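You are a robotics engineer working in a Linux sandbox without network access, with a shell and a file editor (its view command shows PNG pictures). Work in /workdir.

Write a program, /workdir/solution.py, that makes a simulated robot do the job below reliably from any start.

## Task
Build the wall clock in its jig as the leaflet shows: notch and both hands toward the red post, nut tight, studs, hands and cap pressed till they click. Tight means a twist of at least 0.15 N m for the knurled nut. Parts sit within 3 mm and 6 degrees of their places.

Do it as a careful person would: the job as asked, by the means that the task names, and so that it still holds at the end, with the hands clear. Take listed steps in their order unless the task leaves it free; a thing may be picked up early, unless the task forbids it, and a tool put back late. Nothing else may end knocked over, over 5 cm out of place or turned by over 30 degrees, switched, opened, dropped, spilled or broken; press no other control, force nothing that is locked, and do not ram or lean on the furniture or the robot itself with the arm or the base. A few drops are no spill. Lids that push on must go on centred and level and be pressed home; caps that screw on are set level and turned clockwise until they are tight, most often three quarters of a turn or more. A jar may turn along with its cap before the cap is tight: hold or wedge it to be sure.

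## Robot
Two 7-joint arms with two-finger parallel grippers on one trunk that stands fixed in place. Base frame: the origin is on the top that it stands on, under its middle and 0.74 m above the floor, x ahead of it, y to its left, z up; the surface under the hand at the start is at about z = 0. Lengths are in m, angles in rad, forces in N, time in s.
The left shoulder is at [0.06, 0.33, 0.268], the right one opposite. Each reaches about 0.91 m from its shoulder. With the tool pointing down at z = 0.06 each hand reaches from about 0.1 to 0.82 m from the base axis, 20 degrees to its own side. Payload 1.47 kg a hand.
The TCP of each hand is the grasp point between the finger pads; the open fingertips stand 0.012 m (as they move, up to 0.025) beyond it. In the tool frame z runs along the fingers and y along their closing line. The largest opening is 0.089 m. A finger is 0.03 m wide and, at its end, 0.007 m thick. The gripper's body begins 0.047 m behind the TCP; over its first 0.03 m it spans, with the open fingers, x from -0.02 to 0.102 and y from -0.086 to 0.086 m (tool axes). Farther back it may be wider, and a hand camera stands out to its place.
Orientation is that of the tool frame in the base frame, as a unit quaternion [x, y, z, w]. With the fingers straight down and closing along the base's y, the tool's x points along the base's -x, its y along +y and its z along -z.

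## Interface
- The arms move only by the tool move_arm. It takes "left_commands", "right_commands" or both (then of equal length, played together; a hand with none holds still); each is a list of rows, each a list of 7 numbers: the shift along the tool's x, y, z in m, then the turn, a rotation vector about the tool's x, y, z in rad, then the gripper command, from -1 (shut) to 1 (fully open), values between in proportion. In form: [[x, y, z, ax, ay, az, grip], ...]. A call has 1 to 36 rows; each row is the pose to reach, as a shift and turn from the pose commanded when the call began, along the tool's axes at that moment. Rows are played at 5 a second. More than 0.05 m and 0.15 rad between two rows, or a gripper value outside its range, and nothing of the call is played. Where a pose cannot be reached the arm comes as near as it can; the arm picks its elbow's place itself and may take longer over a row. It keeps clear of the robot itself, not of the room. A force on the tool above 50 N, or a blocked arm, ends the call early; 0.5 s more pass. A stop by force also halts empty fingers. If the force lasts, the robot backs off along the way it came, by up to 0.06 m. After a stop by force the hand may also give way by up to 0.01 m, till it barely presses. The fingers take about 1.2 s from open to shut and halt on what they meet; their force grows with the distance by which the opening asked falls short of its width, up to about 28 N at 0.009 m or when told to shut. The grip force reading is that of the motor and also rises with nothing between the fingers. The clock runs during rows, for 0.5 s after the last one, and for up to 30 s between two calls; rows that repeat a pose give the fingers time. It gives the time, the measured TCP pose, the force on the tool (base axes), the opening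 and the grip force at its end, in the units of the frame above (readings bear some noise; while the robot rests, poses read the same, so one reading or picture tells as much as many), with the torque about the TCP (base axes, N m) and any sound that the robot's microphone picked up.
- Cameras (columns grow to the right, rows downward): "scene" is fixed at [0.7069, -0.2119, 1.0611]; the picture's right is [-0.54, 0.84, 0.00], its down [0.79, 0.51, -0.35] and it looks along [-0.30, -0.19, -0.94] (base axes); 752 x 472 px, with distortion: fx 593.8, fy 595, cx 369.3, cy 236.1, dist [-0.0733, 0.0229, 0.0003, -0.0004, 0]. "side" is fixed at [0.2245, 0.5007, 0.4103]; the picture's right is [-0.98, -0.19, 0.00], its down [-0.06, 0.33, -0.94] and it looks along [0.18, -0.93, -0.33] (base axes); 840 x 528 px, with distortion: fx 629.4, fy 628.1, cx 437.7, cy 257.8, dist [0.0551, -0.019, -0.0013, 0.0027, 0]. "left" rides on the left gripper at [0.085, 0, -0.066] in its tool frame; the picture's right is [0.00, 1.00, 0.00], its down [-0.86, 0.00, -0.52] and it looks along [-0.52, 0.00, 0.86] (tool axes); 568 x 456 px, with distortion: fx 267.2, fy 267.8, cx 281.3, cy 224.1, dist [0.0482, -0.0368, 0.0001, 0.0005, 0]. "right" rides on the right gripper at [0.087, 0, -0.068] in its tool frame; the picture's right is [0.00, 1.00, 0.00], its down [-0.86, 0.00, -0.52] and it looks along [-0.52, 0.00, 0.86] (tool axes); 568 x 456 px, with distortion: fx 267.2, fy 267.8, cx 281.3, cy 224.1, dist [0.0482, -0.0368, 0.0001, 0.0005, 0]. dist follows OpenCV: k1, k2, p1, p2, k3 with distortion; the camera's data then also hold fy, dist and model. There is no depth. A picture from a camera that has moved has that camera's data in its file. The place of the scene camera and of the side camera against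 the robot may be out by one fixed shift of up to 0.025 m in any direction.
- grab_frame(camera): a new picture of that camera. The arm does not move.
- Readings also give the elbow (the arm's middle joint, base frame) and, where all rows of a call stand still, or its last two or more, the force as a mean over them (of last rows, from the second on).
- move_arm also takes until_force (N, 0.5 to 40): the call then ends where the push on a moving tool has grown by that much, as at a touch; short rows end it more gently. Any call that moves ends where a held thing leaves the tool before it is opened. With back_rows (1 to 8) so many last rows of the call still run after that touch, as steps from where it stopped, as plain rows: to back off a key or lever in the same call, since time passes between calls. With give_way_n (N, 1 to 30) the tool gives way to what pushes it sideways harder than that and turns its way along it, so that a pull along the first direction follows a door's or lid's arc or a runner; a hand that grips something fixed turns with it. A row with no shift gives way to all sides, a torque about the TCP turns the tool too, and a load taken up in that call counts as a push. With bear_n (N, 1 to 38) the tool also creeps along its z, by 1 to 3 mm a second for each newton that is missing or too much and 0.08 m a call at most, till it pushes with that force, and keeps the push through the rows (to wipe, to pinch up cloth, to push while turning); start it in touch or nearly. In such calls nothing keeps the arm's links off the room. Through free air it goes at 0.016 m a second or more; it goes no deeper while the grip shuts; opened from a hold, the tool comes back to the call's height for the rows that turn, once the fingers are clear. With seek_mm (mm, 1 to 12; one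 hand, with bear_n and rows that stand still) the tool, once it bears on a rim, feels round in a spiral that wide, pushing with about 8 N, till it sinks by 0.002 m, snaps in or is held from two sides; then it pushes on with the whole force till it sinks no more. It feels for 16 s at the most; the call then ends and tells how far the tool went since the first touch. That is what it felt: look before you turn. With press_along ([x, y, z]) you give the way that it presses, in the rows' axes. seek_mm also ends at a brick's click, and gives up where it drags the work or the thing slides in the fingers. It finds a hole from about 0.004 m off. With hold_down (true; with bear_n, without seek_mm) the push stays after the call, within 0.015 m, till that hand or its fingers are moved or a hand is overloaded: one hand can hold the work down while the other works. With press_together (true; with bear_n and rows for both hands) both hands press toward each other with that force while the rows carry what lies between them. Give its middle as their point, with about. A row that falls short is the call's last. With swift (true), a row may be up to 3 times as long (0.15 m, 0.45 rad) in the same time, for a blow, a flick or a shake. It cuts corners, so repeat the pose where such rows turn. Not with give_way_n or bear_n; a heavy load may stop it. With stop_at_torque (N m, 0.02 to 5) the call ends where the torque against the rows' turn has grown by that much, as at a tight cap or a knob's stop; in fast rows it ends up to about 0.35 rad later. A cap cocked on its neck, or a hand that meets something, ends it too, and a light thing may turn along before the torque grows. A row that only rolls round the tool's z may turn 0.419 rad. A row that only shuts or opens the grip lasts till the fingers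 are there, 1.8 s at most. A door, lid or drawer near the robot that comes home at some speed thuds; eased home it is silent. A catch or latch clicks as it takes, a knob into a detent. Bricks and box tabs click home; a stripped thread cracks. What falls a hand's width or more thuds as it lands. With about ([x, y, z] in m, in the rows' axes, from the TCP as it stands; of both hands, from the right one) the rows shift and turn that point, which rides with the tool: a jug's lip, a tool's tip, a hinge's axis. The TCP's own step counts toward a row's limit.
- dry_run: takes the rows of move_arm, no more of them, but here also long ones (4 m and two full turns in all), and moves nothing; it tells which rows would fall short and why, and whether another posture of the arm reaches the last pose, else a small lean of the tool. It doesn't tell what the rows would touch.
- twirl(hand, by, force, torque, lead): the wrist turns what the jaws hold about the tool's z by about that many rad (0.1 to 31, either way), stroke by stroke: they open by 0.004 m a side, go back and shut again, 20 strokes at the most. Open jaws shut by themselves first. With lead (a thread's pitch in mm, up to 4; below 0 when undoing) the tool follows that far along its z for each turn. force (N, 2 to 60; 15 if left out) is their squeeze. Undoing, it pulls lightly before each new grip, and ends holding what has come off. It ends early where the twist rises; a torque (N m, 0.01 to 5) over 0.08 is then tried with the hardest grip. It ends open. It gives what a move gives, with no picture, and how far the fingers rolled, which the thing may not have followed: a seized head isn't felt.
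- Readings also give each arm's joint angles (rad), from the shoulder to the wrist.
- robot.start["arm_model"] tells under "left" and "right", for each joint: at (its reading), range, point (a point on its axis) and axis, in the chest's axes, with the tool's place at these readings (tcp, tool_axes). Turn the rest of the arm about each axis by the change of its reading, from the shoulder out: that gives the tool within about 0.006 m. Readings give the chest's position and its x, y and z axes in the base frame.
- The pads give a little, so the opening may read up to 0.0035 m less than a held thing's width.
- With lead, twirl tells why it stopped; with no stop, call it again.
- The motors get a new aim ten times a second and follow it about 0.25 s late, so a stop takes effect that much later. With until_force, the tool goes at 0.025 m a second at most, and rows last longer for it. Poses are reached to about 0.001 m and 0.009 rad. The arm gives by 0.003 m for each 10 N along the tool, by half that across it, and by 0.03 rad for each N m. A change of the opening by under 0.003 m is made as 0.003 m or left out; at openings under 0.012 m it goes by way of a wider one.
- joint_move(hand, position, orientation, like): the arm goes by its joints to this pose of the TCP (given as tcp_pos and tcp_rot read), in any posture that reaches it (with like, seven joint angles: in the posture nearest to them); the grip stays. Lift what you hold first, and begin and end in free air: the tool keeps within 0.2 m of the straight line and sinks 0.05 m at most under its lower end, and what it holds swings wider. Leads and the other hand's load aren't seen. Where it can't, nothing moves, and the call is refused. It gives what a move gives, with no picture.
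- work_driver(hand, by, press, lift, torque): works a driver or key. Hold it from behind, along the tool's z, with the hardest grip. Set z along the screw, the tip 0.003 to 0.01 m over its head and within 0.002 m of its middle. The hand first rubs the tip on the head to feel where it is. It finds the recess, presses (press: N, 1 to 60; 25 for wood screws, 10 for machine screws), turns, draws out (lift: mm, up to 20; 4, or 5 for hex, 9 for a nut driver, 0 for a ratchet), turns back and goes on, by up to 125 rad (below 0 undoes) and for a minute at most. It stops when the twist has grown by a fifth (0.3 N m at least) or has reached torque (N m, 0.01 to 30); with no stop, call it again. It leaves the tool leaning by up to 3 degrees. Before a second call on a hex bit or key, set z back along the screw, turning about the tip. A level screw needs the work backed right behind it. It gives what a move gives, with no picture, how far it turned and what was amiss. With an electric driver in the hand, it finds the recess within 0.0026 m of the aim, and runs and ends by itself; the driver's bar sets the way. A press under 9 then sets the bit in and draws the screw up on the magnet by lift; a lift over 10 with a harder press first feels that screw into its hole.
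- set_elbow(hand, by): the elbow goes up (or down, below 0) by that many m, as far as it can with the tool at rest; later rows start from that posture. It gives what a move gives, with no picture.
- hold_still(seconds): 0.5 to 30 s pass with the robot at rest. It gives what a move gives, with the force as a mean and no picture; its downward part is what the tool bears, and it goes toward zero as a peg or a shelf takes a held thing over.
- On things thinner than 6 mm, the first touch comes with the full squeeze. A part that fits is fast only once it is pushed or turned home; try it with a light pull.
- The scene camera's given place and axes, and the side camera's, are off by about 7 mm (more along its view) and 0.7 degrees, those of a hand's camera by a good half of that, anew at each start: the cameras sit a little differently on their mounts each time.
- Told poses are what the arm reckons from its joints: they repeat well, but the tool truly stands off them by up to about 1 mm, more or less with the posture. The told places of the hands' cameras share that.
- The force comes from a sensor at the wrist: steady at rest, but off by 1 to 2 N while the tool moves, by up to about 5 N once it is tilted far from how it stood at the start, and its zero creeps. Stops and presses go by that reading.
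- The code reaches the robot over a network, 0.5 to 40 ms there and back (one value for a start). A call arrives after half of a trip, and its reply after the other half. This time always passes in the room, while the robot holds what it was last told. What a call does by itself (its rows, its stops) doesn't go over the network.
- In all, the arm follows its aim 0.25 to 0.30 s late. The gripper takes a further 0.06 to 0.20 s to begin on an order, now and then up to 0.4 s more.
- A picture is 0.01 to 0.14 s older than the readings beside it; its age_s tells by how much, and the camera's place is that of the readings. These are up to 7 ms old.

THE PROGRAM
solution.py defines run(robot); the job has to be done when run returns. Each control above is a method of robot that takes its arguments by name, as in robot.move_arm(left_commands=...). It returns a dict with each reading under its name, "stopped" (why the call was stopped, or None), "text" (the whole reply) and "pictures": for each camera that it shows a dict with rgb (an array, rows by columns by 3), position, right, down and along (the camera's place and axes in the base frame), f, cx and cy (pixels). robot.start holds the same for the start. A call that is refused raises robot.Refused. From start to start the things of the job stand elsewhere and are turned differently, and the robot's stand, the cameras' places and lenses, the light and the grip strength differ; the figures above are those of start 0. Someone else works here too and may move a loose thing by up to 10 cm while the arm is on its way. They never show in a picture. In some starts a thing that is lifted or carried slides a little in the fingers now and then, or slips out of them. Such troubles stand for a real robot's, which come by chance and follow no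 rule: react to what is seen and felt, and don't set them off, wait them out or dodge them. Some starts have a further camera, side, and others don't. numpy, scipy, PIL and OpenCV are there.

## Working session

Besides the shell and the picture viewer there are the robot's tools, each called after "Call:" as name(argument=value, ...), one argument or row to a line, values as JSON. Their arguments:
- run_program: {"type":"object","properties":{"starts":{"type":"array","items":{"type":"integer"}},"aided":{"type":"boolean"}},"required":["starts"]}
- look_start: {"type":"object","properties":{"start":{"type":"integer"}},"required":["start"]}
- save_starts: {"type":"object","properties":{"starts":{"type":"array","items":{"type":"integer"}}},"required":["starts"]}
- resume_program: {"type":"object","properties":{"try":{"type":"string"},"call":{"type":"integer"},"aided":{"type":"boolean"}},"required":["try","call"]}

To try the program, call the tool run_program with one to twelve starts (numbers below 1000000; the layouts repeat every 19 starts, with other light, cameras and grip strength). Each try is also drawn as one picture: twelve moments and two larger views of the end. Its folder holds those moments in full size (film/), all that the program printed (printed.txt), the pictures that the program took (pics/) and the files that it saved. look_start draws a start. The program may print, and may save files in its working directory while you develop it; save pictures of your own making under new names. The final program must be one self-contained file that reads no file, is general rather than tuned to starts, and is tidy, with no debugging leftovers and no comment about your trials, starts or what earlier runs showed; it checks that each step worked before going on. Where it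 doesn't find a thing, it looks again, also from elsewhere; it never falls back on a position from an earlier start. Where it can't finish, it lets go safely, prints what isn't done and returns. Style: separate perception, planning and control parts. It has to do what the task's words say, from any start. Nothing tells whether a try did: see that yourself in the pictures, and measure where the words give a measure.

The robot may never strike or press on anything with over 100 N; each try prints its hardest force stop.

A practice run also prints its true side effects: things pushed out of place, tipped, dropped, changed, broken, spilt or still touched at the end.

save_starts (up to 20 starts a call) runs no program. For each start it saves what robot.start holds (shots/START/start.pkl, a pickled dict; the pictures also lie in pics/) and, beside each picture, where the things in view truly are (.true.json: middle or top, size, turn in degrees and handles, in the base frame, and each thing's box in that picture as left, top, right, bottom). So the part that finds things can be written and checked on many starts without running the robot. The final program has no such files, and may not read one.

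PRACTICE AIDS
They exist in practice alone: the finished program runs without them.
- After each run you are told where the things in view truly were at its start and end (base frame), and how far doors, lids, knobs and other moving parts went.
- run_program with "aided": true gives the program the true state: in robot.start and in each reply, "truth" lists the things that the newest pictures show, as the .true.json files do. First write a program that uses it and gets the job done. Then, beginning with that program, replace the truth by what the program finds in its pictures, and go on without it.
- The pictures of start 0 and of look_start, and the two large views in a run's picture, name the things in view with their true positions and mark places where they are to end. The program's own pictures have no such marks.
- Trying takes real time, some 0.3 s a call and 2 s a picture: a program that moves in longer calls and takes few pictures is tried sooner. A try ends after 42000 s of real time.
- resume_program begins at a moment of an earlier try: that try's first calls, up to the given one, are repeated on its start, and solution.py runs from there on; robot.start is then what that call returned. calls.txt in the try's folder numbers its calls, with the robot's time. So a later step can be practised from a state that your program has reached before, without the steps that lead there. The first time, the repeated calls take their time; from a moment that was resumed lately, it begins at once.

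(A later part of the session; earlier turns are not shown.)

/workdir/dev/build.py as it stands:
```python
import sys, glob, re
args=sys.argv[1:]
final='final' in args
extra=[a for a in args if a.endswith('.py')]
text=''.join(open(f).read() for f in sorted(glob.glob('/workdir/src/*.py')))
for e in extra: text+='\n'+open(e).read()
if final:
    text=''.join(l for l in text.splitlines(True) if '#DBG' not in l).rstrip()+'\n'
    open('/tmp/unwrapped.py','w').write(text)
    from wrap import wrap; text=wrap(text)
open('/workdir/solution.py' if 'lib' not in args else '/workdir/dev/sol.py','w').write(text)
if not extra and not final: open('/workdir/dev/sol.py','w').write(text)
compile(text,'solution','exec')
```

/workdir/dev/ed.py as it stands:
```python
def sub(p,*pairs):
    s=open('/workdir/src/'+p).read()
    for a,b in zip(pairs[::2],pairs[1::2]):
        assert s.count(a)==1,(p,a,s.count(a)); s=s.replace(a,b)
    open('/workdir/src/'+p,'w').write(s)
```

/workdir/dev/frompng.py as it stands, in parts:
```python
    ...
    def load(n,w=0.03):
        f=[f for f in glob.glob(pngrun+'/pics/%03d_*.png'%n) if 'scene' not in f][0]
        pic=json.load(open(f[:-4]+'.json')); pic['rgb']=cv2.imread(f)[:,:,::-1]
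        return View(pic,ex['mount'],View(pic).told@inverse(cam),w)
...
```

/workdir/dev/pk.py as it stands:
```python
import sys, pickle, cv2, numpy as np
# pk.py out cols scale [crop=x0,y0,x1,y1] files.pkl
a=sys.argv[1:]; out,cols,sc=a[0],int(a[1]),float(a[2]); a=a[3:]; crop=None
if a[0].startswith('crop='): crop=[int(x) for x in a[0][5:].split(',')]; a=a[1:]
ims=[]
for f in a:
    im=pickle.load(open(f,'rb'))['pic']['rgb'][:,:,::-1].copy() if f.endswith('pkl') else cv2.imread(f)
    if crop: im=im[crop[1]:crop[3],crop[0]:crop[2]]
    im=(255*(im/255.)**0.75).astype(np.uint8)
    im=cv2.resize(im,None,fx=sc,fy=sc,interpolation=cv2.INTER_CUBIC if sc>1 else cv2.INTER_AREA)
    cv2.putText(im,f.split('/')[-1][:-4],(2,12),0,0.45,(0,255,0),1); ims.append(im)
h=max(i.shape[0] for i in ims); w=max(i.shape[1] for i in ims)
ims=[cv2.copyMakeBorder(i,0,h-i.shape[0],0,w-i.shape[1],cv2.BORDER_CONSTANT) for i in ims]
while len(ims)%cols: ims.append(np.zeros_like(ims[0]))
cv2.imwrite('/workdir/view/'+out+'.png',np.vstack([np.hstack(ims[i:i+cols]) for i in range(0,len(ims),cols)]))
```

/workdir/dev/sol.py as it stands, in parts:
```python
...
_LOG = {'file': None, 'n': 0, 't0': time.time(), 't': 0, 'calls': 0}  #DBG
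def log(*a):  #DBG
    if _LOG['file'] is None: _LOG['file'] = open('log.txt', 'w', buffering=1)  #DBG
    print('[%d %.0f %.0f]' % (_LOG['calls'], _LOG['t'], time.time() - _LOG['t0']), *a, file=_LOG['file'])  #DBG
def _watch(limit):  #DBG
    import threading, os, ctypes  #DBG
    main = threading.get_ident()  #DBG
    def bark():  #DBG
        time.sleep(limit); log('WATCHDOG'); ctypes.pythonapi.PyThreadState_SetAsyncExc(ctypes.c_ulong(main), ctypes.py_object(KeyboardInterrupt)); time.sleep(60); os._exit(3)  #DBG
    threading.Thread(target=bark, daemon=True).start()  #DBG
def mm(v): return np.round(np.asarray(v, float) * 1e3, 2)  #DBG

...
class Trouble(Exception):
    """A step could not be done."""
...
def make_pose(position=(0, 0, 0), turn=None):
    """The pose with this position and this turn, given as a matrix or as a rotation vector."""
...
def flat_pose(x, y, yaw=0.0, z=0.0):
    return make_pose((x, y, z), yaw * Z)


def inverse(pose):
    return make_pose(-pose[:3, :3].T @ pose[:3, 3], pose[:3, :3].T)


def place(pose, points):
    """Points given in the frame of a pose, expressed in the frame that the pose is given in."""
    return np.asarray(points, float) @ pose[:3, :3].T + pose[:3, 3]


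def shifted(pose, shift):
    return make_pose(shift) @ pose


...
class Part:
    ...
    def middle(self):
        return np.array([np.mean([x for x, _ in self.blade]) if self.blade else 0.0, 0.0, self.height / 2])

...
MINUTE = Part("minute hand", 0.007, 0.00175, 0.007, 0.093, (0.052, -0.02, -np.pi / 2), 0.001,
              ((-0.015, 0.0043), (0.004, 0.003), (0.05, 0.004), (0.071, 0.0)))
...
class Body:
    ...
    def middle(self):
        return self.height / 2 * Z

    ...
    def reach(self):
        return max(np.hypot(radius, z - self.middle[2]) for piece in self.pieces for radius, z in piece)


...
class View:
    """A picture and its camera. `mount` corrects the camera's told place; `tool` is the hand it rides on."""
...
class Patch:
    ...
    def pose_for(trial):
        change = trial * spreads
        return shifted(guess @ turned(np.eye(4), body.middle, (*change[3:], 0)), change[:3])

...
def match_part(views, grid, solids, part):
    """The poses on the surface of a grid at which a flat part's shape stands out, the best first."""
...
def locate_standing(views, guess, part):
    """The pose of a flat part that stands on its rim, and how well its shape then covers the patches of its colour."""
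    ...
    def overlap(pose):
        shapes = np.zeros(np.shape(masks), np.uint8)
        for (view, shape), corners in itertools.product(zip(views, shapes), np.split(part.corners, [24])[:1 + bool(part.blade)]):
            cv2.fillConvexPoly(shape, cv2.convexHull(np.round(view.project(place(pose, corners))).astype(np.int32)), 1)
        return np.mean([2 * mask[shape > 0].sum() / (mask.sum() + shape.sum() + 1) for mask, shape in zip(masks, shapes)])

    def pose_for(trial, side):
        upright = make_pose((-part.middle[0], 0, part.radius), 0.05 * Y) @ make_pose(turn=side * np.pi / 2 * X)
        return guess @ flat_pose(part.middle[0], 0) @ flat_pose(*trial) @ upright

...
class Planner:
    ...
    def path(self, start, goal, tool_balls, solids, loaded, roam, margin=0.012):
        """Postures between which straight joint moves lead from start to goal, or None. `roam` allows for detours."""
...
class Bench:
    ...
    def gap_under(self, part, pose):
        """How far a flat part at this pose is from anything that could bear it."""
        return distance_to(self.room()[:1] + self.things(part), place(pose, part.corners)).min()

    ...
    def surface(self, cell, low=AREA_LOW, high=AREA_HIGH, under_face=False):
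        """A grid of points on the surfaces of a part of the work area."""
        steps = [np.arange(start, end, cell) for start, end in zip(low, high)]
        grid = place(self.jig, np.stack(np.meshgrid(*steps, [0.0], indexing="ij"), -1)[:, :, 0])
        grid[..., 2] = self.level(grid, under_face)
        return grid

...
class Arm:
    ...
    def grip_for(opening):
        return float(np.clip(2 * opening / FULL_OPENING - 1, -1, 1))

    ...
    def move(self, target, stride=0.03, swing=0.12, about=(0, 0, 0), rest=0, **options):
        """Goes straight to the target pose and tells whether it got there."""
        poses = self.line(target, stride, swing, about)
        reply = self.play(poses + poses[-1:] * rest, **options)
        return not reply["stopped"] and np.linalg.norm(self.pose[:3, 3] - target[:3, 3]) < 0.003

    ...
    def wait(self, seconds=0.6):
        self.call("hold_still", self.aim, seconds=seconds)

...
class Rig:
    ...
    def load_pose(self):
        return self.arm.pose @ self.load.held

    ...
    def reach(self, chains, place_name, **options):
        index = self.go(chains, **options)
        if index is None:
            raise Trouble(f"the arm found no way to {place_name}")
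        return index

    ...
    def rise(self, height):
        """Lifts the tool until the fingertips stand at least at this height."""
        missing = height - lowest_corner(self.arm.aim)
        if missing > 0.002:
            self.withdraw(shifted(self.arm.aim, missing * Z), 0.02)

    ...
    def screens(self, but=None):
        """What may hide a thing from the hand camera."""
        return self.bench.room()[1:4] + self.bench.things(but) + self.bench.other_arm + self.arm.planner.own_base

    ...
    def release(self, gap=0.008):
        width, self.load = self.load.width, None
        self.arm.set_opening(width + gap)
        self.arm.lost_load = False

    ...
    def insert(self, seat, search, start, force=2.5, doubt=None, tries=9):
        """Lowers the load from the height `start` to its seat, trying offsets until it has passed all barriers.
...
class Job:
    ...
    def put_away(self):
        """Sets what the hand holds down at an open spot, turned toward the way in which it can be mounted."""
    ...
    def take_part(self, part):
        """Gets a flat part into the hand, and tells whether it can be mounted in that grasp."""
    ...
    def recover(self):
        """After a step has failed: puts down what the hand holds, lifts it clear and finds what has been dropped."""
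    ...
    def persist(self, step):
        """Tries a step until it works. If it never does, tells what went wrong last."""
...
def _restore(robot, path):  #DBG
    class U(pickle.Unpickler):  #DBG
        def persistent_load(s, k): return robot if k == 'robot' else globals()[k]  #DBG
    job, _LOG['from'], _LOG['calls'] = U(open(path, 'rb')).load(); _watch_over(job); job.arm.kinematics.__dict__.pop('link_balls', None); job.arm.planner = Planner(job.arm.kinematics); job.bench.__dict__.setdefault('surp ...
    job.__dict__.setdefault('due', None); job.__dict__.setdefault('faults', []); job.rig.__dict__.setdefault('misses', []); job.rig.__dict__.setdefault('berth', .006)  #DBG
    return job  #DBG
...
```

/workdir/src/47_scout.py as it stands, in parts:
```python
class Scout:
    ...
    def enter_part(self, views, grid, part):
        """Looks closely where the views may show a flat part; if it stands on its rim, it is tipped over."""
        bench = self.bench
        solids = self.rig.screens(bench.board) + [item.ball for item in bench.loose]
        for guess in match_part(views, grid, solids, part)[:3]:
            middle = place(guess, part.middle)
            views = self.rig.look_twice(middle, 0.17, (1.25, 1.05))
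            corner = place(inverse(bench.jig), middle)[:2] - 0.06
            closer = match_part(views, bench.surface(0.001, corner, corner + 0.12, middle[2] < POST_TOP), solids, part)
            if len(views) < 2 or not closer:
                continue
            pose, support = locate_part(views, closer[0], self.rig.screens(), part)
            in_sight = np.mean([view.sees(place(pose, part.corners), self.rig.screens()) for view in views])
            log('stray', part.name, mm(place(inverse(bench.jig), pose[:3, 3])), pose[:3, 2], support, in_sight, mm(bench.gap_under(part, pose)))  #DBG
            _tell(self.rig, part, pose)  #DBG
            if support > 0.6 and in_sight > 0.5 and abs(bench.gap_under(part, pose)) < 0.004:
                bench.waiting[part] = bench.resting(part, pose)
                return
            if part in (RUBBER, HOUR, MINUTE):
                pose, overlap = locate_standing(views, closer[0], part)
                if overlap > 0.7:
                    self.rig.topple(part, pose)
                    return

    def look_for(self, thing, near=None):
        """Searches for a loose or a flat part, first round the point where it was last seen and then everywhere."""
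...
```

```bash
cd /workdir && python3 dev/pk.py a 2 1.5 runs/061_start254/*_enter_part.pkl; sed -n '/^def hand_cue/,/^def find_items/p' src/24_search.py
```

```text
def hand_cue(part, colours):
    """How much colours are like that of a clock hand."""
    redness = np.log((colours[..., 0] + 10) / (colours[..., 1] + 10))
    return np.clip(-redness / 0.4 - 0.3 if part is HOUR else redness / 0.35 - 1.7, 0, 1)


def part_cue(part, colours, seen, cell):
    """How much a spot stands out from the surface round it in the way that a flat part does."""
    filled = np.where(seen[..., None], colours, np.median(colours[seen], 0) if seen.any() else 0)
    ground = cv2.medianBlur(filled.astype(np.uint8), round(0.05 / cell) | 1)
    red, green, blue = np.moveaxis(np.log((colours + 10) / (ground + 10.0)), -1, 0)
    odd = np.max([np.hypot(red - green, blue - green) / 0.25 - 0.3, green / 0.3 - 0.6, -green / 0.5 - 1.6], 0)
    redness = np.log((colours[..., 0] + 10) / (colours[..., 1] + 10))
    own = {HANGER: (0.45 - np.abs(redness)) / 0.15, RUBBER: -green / 0.5 - 0.5,
           BRASS: (yellowness(colours) - 0.3) / 0.15}.get(part, hand_cue(part, colours))
    return np.clip(np.minimum(odd, own), 0, 1)


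def cue_map(views, grid, cue, solids):
    """A cue at the points of a square grid, averaged over the views that see them."""
    cell = np.linalg.norm((grid[1, 0] - grid[0, 0])[:2])
    coarse = grid[1::3, 1::3]
    total, count = np.zeros((2, *grid.shape[:2]))
    for view in views:
        seen = view.sees(coarse, solids, 0.004, 0.002) & (np.linalg.norm(coarse - view.eye, axis=-1) < 0.5)
        seen = cv2.resize(seen.astype("f"), grid.shape[1::-1]) > 0.99
        weight = seen / np.linalg.norm(grid - view.eye, axis=-1) ** 2
        total += weight * cue(sample(view.image, view.project(grid)), seen, cell)
        count += weight
    return total / (count + 2)


def peaks(strength, least):
    """The places of the peaks of a map, the highest first."""
    places = np.argwhere((strength == ndimage.maximum_filter(strength, 11)) & (strength > least))
    return sorted(map(tuple, places), key=lambda index: -strength[index])


def match_part(views, grid, solids, part):
    """The poses on the surface of a grid at which a flat part's shape stands out, the best first."""
    oddness = cue_map(views, grid + 0.003 * Z, partial(part_cue, part), solids)
    down, across = (grid[1, 0] - grid[0, 0]) * (1, 1, 0), (grid[0, 1] - grid[0, 0]) * (1, 1, 0)
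    steps = np.arange(-int(0.06 / np.linalg.norm(down)), int(0.06 / np.linalg.norm(down)) + 1)
    offsets = steps[:, None, None] * down + steps[:, None] * across
    yaws, scores = np.radians(np.arange(0, 360, 6)) if part.blade else [0.0], []
    for yaw in yaws:
        x, y, _ = np.moveaxis(place(flat_pose(*part.middle[:2], -yaw), offsets), -1, 0)
        inside = (part.margin(x, y) < 0) & (np.hypot(x, y) > part.hole)
        around = np.abs(part.margin(x, y) - 0.005) < 0.002
        scores.append(cv2.filter2D(oddness, -1, inside / inside.sum() - around / around.sum(), borderType=cv2.BORDER_CONSTANT))
    best, turns = np.max(scores, 0), np.argmax(scores, 0)
    _LOG['odd'] = (oddness, best); log('match', np.round([best[index] for index in peaks(best, 0.1)[:5]], 2))  #DBG
    return [flat_pose(*grid[index][:2], yaws[turns[index]], grid[index][2]) @ flat_pose(-part.middle[0], 0) for index in peaks(best, 0.2)]


def locate_part(views, guess, solids, part):
    """The pose of a flat part that may lean, or lie end for end or overturned, and the share of its edges found."""
    spreads = (0.004, 0.004, 0.005, 0.05 if part.blade else 0.15, 0.15, 0.1 if part.blade else 1e-6)
    guesses = [guess, guess @ flat_pose(2 * part.middle[0], 0, np.pi)] if part is HANGER else [guess]
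    guesses += [guess @ make_pose(part.height * Z, np.pi * X)] * (part in (HOUR, MINUTE))
    if not part.blade:
        guesses += [guess @ make_pose(0.004 * Z, 0.35 * heading(yaw)) for yaw in np.arange(6) * np.pi / 3]
    fits = [best_fit(views, part_outline(part, trial[2, 2] < 0), [trial], spreads, solids) for trial in guesses]
    log('fits', [round(fit[1], 2) for fit in fits])  #DBG
    return max(fits, key=lambda fit: fit[1])


def locate_standing(views, guess, part):
    """The pose of a flat part that stands on its rim, and how well its shape then covers the patches of its colour."""
    middle, masks = place(guess, part.middle), []
    for view in views:
        nearby = cv2.circle(np.zeros(view.image.shape[:2]), view.project(middle).astype(int).tolist(), 90, 1, -1)
        masks.append(nearby * part_cue(part, view.image, np.ones(nearby.shape, bool), 0.001))

    def overlap(pose):
        shapes = np.zeros(np.shape(masks), np.uint8)
        for (view, shape), corners in itertools.product(zip(views, shapes), np.split(part.corners, [24])[:1 + bool(part.blade)]):
            cv2.fillConvexPoly(shape, cv2.convexHull(np.round(view.project(place(pose, corners))).astype(np.int32)), 1)
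        return np.mean([2 * mask[shape > 0].sum() / (mask.sum() + shape.sum() + 1) for mask, shape in zip(masks, shapes)])

    def pose_for(trial, side):
        upright = make_pose((-part.middle[0], 0, part.radius), 0.05 * Y) @ make_pose(turn=side * np.pi / 2 * X)
        return guess @ flat_pose(part.middle[0], 0) @ flat_pose(*trial) @ upright

    simplex = np.r_[np.zeros((1, 3)), np.diag((0.004, 0.003, 0.1))]
    poses = [pose_for(optimize.fmin(lambda trial: -overlap(pose_for(trial, side)), np.zeros(3), maxfun=120, disp=False,
                                    initial_simplex=simplex + turn * Z), side)
             for side in (1, -1) for turn in ((0, np.pi) if part.blade else np.arange(3) * np.pi / 3)]
    log('standing', np.round([overlap(pose) for pose in poses], 2))  #DBG
    pose = max(poses, key=overlap)
    return pose, overlap(pose)


def locate_seated(views, seat, solids, part):
    """The pose of a part on the shaft, where it may be turned or hang cocked, and the share of its edges found."""
    spreads = (0.001, 0.001, 0.002, 0.1 if part is HANGER else 1e-6, *((0.05, 0.08) if part.blade else (1e-6, 1e-6)))

    def best(turns, lifts):
        guesses = [seat @ flat_pose(0, 0, turn, lift) @ make_pose(turn=45 * lift * bool(part.blade) * Y) for turn in turns for lift in lifts]
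        return max((fit_outline(views, part_outline(part), guess, solids, spreads, 4) for guess in guesses), key=lambda fit: fit[1])

    straight = best([0.0], (0.0, 0.002) if part in (HOUR, MINUTE) else [0.0])
    if straight[1] > (0.8 if part is HANGER else 0.55):
        return straight
    other = best(np.arange(45) * np.pi / 22.5 if part.blade else [0.0], (0.0, 0.004, 0.008, 0.012))
    return other if other[1] > max(straight[1], 0.55) else straight


def locate_blade(view, guess, part):
    """How far a clock hand under the fingers is turned from the guess, and how well its colour then fills its blade."""
    xs, ys = np.meshgrid(np.arange(-0.016, 0.075, 0.001), np.linspace(-0.008, 0.008, 33))
    margins = part.margin(xs, ys)
    near = (margins < 0.002) & (np.hypot(xs, ys) > part.radius + 0.002)
    points, signs = np.c_[xs[near], ys[near], np.full(near.sum(), 0.0018)], -np.sign(margins[near])
    cue, poses = hand_cue(part, view.image), [guess @ flat_pose(0, 0, turn) for turn in np.radians(np.arange(360))]
    covers = [sample(cue, view.project(place(pose, points))) @ signs / np.sum(signs > 0) for pose in poses]
    spreads = (0.002, 0.0005, 0.001, 0.01, 0.03, 0.03)
    pose = fit_outline([view], part_outline(part), poses[np.argmax(covers)], (), spreads, 3, margin=0.0)[0]
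    return yaw_of(inverse(guess) @ pose), max(covers)


def shows_rubber(view, pose):
    """Whether the rubber washer lies at this pose: its edges show there, and it is far darker than the rest."""
    pose, support = fit_outline([view], part_outline(RUBBER), pose, (), (0.002, 0.001, 0.002, 0.03, 0.1, 1e-6), 4, margin=0.0)
    shade = np.median(sample(view.image, view.project(place(pose, ring(0.0075, RUBBER.height)))))
    log('rubber', support, shade / np.median(view.image))  #DBG
    return support > 0.3 and shade < 0.45 * np.median(view.image)


def find_items(views, grid, solids, wanted, known):
```

View /workdir/view/a.png

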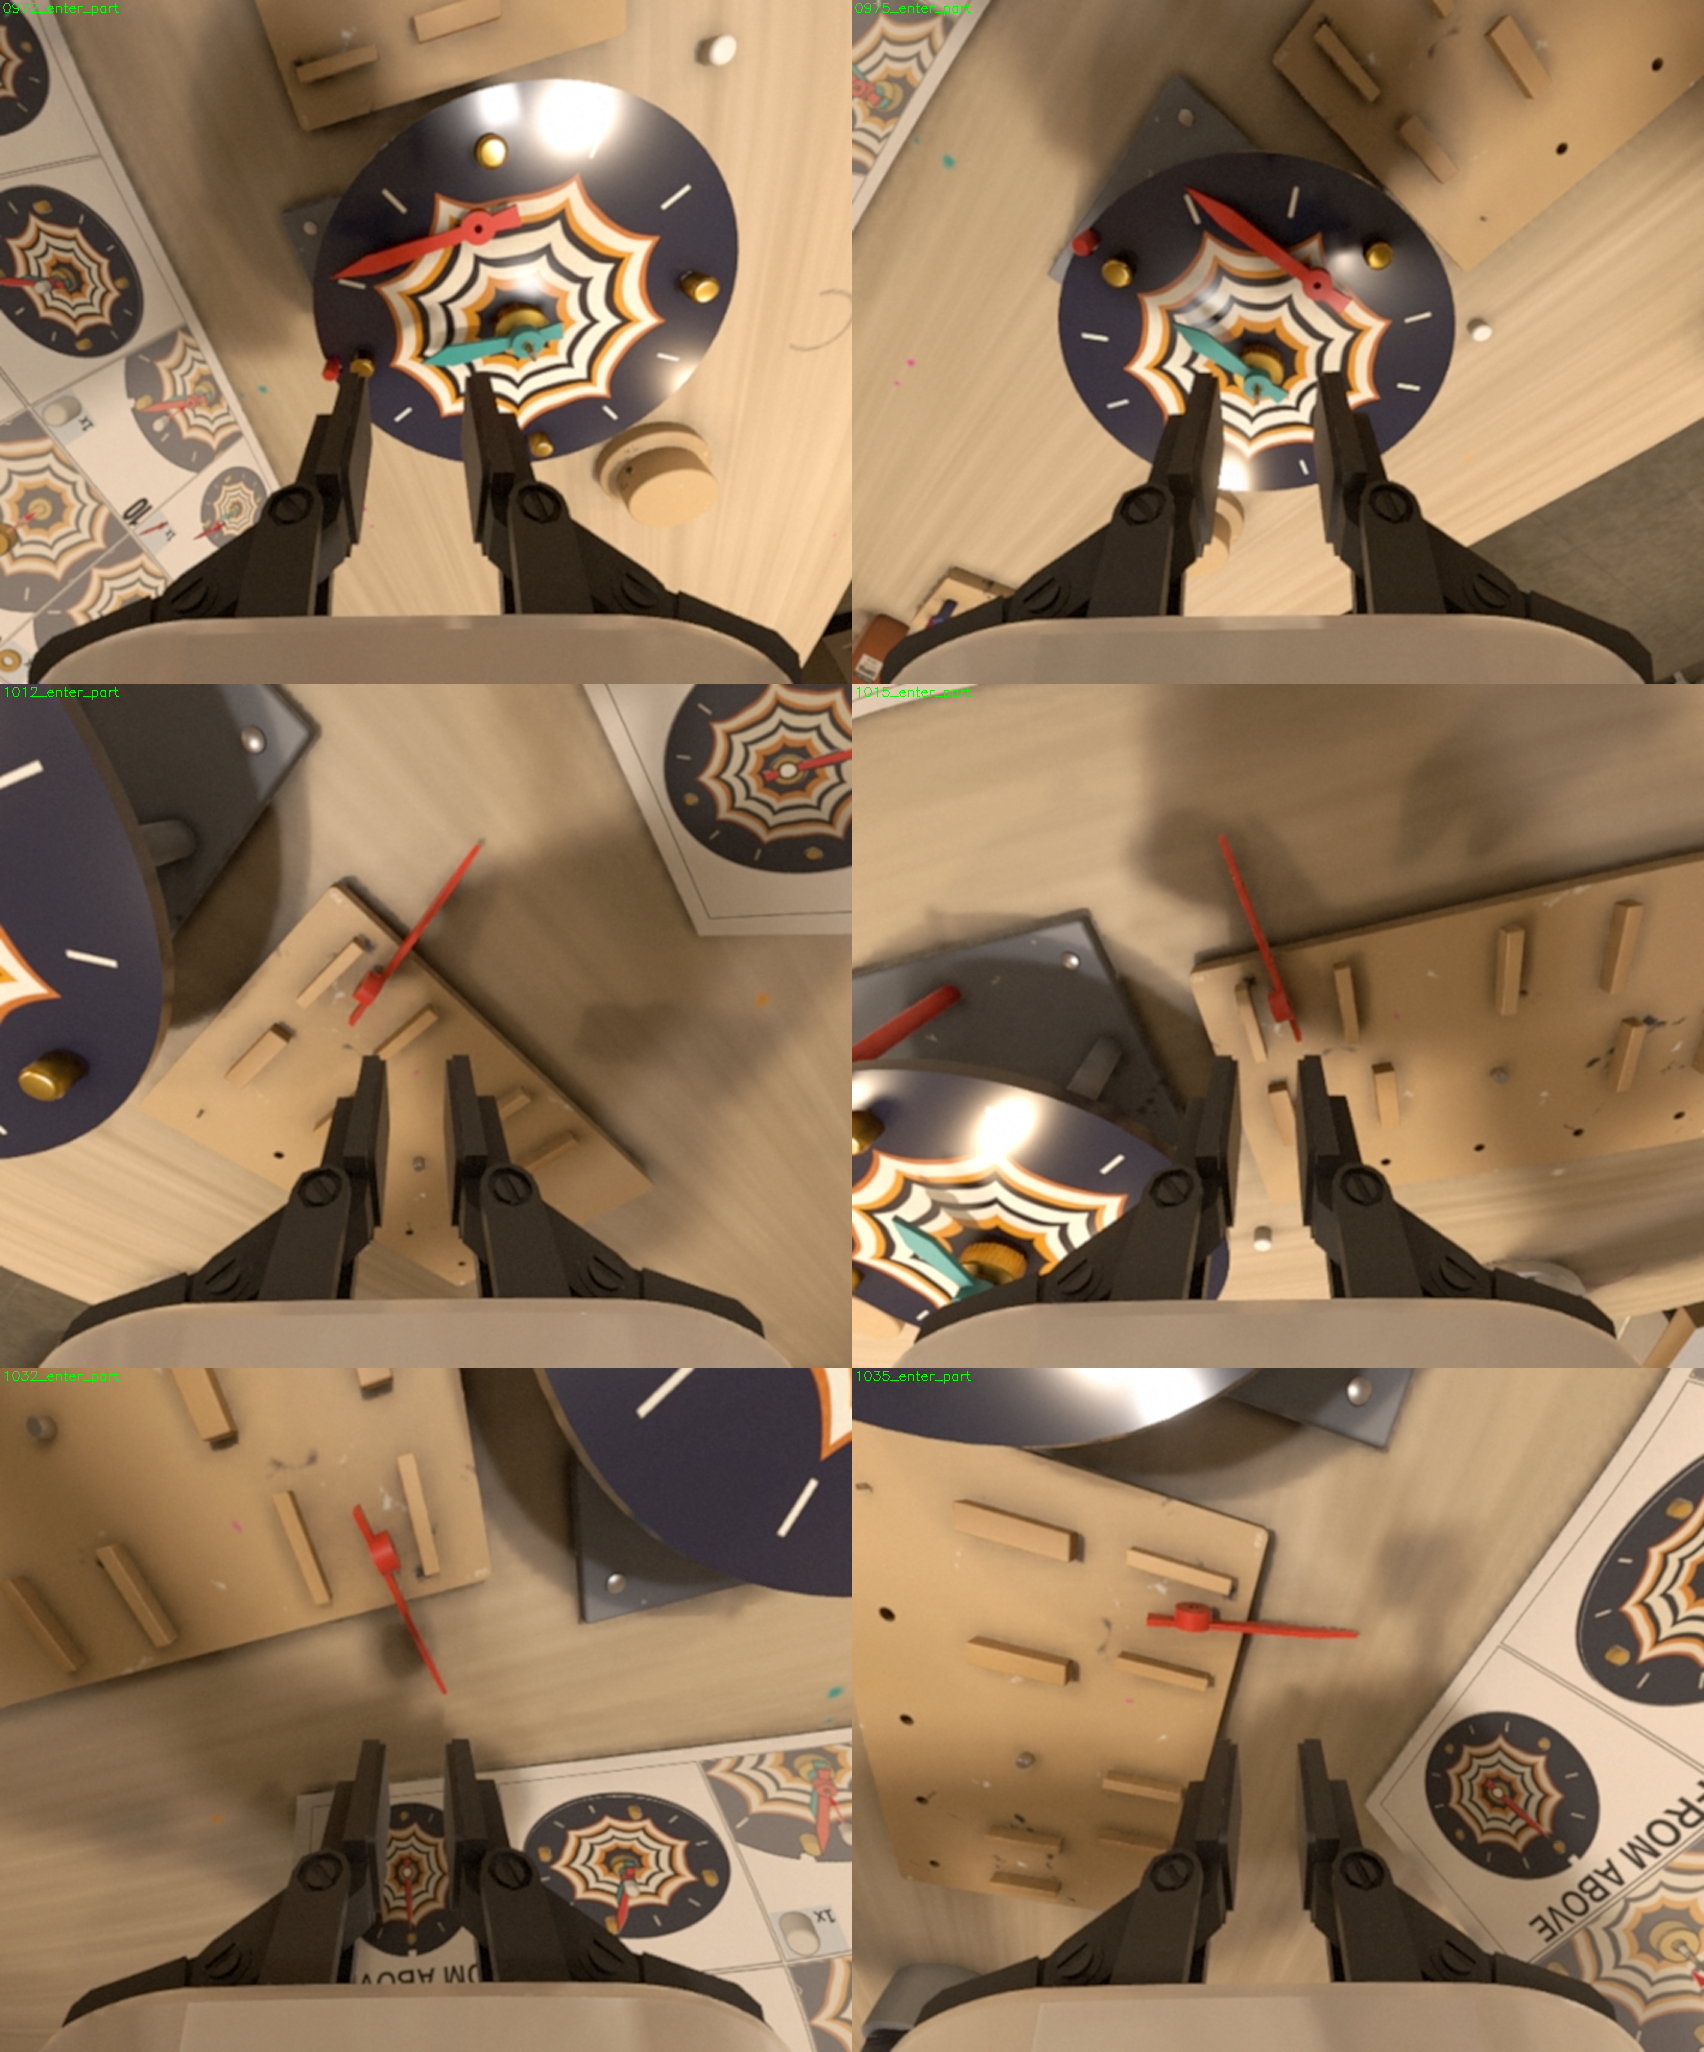

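```bash
cd /workdir && cat > dev/p40.py <<'EOF'
from ed import sub
sub('24_search.py',
"""        upright = make_pose((-part.middle[0], 0, part.radius), 0.05 * Y) @ make_pose(turn=side * np.pi / 2 * X)
        return guess @ flat_pose(part.middle[0], 0) @ flat_pose(*trial) @ upright

    simplex = np.r_[np.zeros((1, 3)), np.diag((0.004, 0.003, 0.1))]
    poses = [pose_for(optimize.fmin(lambda trial: -overlap(pose_for(trial, side)), np.zeros(3), maxfun=120, disp=False,
                                    initial_simplex=simplex + turn * Z), side)
             for side in (1, -1) for turn in ((0, np.pi) if part.blade else np.arange(3) * np.pi / 3)]
""",
"""        upright = make_pose((-part.middle[0], 0, part.radius), side * np.pi / 2 * X)
        return guess @ flat_pose(part.middle[0], 0) @ flat_pose(*trial[:4]) @ make_pose(turn=trial[4] * Y) @ upright

    def fit(turn, side):
        trial = np.array([0, 0, turn, 0, 0.05])  # x, y, yaw, height and slope
        for _ in range(3):
            simplex = trial + np.r_[np.zeros((1, 5)), np.diag((0.004, 0.003, 0.1, 0.005, 0.1))]
            trial = optimize.fmin(lambda trial: -overlap(pose_for(trial, side)), trial, maxfun=120, disp=False, initial_simplex=simplex)
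        return pose_for(trial, side)

    poses = [fit(turn, side) for side in (1, -1) for turn in ((0, np.pi) if part.blade else np.arange(3) * np.pi / 3)]
""")
EOF
cd dev && python3 p40.py && cd .. && python3 dev/build.py lib && grep -l "standing" runs/*/log.txt; grep -ln "locate_standing" dev/t*.py; cat > dev/t88.py <<'EOF'
import sys, glob, pickle, time, numpy as np
sys.path.insert(0,'dev')
import sol; from sol import *
sol.log=lambda *a:print(*a)
np.set_printoptions(precision=3,suppress=True)
class R: pass
job=sol._restore(R(),'runs/059_start254/state_14.pk'); b=job.bench; rig=job.rig
def V(f):
    d=pickle.load(open(f,'rb')); return View(d['pic'],d['mount'],d['tool'],d['w'])
del b.waiting[MINUTE]; part=MINUTE
for run,pair,c in (('061',('1012','1015'),(.085,-.14)),('061',('1032','1035'),(.085,-.14)),('061',('1012','1035'),(.085,-.14)),('059',('0971','0974'),(.07,-.1)),('059',('1175','1178'),(.07,-.1)),('059',('1022','1025'),(.07,-.1))):
    views=[V('runs/%s_start254/%s_enter_part.pkl'%(run,n)) for n in pair]
    solids = rig.screens(b.board) + [item.ball for item in b.loose]
    corner=np.array(c)-.06
    closer = match_part(views, b.surface(0.001, corner, corner + 0.12, True), solids, part)
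    t=time.time(); g,o=locate_standing(views,closer[0],part); J=inverse(b.jig)
    print('hub',mm(place(J,g[:3,3])),'tip',mm(place(J@g,(.071,0,0))),(J@g)[:3,2],o,mm(b.gap_under(part,g)),time.time()-t)
EOF
python3 dev/t88.py
```

```text
runs/059_start254/log.txt
runs/061_start254/log.txt
dev/t80.py
match [0.48 0.18 0.14 0.14 0.14]
standing [0.78 0.73 0.9  0.73]
hub [  62.63 -144.75   21.37] tip [ 132.16 -135.59   10.3 ] [-0.131  0.991  0.   ] 0.8988244110644387 0.46 1.2181580066680908
match [0.53 0.28 0.15 0.15 0.15]
standing [0.73 0.72 0.9  0.72]
hub [  63.01 -144.91   20.41] tip [ 131.8  -137.      4.71] [-0.114  0.993  0.   ] 0.8985482821791944 -0.41 1.301455020904541
match [0.55 0.29 0.21 0.15 0.15]
standing [0.78 0.71 0.9  0.7 ]
hub [  61.29 -146.04   17.9 ] tip [ 130.91 -135.85    8.4 ] [-0.145  0.989  0.   ] 0.901858971579341 -3.04 1.2393276691436768
match [0.79 0.75 0.38 0.17 0.17]
standing [0.75 0.7  0.75 0.72]
hub [ 44.81 -91.59  10.42] tip [ 109.2  -121.37   13.21] [-0.42  -0.908  0.   ] 0.7539827800670974 3.43 1.1159405708312988
match [0.77 0.41 0.17 0.12 0.11]
standing [0.73 0.71 0.72 0.7 ]
hub [ 49.52 -89.87  17.41] tip [ 108.62 -127.53   28.75] [-0.537 -0.843  0.   ] 0.734362015402074 5.3 1.1386830806732178
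match [0.78 0.41 0.29 0.18 0.18]
standing [0.73 0.7  0.7  0.7 ]
hub [ 48.4  -89.32  18.04] tip [ 107.8  -126.55   29.3 ] [-0.531 -0.847  0.   ] 0.7315346646375825 5.98 1.1537809371948242
```

```bash
cd /workdir && cat dev/t80.py | head -30; ls runs; grep -ln "topple\|standing" dev/e*.py; du -sh runs; df -h . | tail -1
```

```text
import sol,pickle,glob,time,re
from sol import *
r='/workdir/runs/052_start106'
L=open(r+'/log.txt').read().split('\n')
for i,l in enumerate(L):
    if 'stray' not in l: continue
    part=HOUR if 'hour' in l else MINUTE
    n=int(l[1:].split()[0]); fs=[f for f in sorted(glob.glob(r+'/*enter_part.pkl')) if int(f.split('/')[-1][:4])<=n][-2:]
    ds=[pickle.load(open(f,'rb')) for f in fs]
    vs=[View(d['pic'],d['mount'],d['tool'],d['w']) for d in ds]; b=Bench(ds[0]['jig'])
    t=[t for t in ds[1]['truth'] if part.name in t['name']][0]
    corner=place(inverse(b.jig),t['centre'])[:2]-.06
    g=match_part(vs,b.surface(.001,corner,corner+.12),[],part)[0]
    t0=time.time(); p,o=locate_standing(vs,g,part)
    print(n,part.name,t['tilt'],round(o,2),p[:3,2].round(2),mm(place(p,sol._NAMES[part.name][1])-t['centre']).round(),round(time.time()-t0,1))
045_start102
045_start106
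045_start108
055_start211
055_start212
055_start214
055_start215
055_start216
055_start217
055_start218
055_start220
055_start222
055_start224
055_start225
055_start226
056_start228
056_start229
056_start230
056_start232
056_start235
056_start238
056_start240
056_start241
056_start242
056_start243
056_start245
056_start246
057_start228
058_start228
059_start247
059_start248
059_start249
059_start250
059_start251
059_start252
059_start253
059_start254
059_start255
059_start256
059_start257
059_start258
061_start254
5.5G	runs
/dev/vda        252G  7.1G   75G   9% /
```

```bash
cd /workdir && sed -i 's/if overlap > 0.7:/if overlap > 0.78:/' src/47_scout.py && cat > dev/e37.py <<'EOF'
RESUME='/workdir/runs/059_start254/state_14.pk'
def run(robot):
    _watch(5000)
    try:
        job=_restore(robot,RESUME); rig,arm,b=job.rig,job.arm,job.bench; part=MINUTE
        arm.wait(.5); arm.aim=arm.pose; arm.grip=arm.grip_for(.03); _LOG['calls']=955
        del b.waiting[MINUTE]; job.due=MINUTE
        job.scout.look_for(MINUTE,place(b.jig,(.033,-.058,.11)))
        log('TRIAL take', job.take_part(MINUTE))
        rig.rise(.13)
        flip=rig.load_pose[2,2]<0
        goal=b.jig@flat_pose(.045,-.093,np.arctan2(-.033,.06),.025)@make_pose(turn=np.pi*flip*X)
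        tool=goal@inverse(rig.load.held)
        out=shifted(tool,place(b.jig,(.02,-.035,0))-b.jig[:3,3])
        rig.reach([[shifted(out,.09*Z)]],'spot')
        arm.move(shifted(out,.005*Z),until_force=3)
        rig.release(.004); rig.rise(.13); rig.dropped=(part,goal[:3,3])
        def step():
            job.recover()
            if not job.take_part(part):
                job.put_away(); raise Trouble('turned first')
        rnd=np.random.default_rng(3)
        for k in range(9):
            r=job.persist(step); log('TRIAL result',k,r)
            if r: break
            try:
                rig.rise(.11); p=(rnd.uniform(-.01,.06),rnd.uniform(-.135,-.1))
                rig.reach([[b.jig@flat_pose(*p,rnd.uniform(-1.6,.2),.095)@inverse(rig.load.held)]],'spot')
                p=rig.load_pose[:3,3]; rig.release(); rig.dropped=(part,p)
            except Trouble: pass
    except BaseException: log(traceback.format_exc()); print('EXC')
EOF
python3 dev/build.py dev/e37.py
```

```text
(no output)
```

Call:
resume_program(
  try="059_start254",
  call=950,
  aided=true,
)

```text
start 254: the program ran to its end; ended at 2662 s after 904 calls; force stops 0; side effects: none; picture: runs/062_start254/film.png
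truly, at the start (base frame, m): steel hanger middle [0.205, 0.104, 0.023], turned 135.0 degrees; rubber washer middle [0.335, 0.232, 0.024], turned -135.0 degrees; poured clock face middle [0.505, 0.538, 0.043], turned -166.0 degrees; brass washer middle [0.298, 0.196, 0.023], turned -135.0 degrees; knurled nut middle [0.26, -0.014, 0.005], turned -105.0 degrees; hour stud middle [0.131, 0.217, 0.006], turned 160.0 degrees; hour stud middle [0.372, 0.307, 0.016], turned -104.0 degrees; hour stud middle [0.072, 0.043, 0.006], turned -67.0 degrees; hour stud middle [0.069, 0.088, 0.006], turned -66.0 degrees; short hour hand middle [0.357, 0.173, 0.026], turned 135.0 degrees; long minute hand middle [0.271, 0.089, 0.026], turned 135.0 degrees; white cap middle [0.28, 0.349, 0.006], turned -16.0 degrees; leaflet middle [0.613, 0.092, 0.133], turned -141.0 degrees; clock movement middle [0.428, 0.322, 0.075], turned -135.0 degrees; parts board middle [0.268, 0.158, 0.011], turned -135.0 degrees
truly, at the end (base frame, m): poured clock face middle [0.428, 0.322, 0.068], turned -135.0 degrees; knurled nut middle [0.428, 0.322, 0.078], turned -82.0 degrees; hour stud middle [0.485, 0.265, 0.074], turned 91.0 degrees; hour stud middle [0.484, 0.379, 0.074], turned 86.0 degrees; hour stud middle [0.371, 0.265, 0.074], turned 95.0 degrees; hour stud middle [0.371, 0.378, 0.075], turned 48.0 degrees; short hour hand middle [0.44, 0.31, 0.089], turned -135.0 degrees; long minute hand middle [0.382, 0.242, 0.002], turned 45.0 degrees; white cap middle [0.28, 0.349, 0.006], turned -16.0 degrees; clock movement middle [0.428, 0.322, 0.075], turned -135.0 degrees; parts board middle [0.268, 0.158, 0.011], turned -135.0 degrees; leaflet middle [0.614, 0.092, 0.133], turned -141.0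 degrees; drying stand middle [0.505, 0.537, 0.02], turned -166.0 degrees
```

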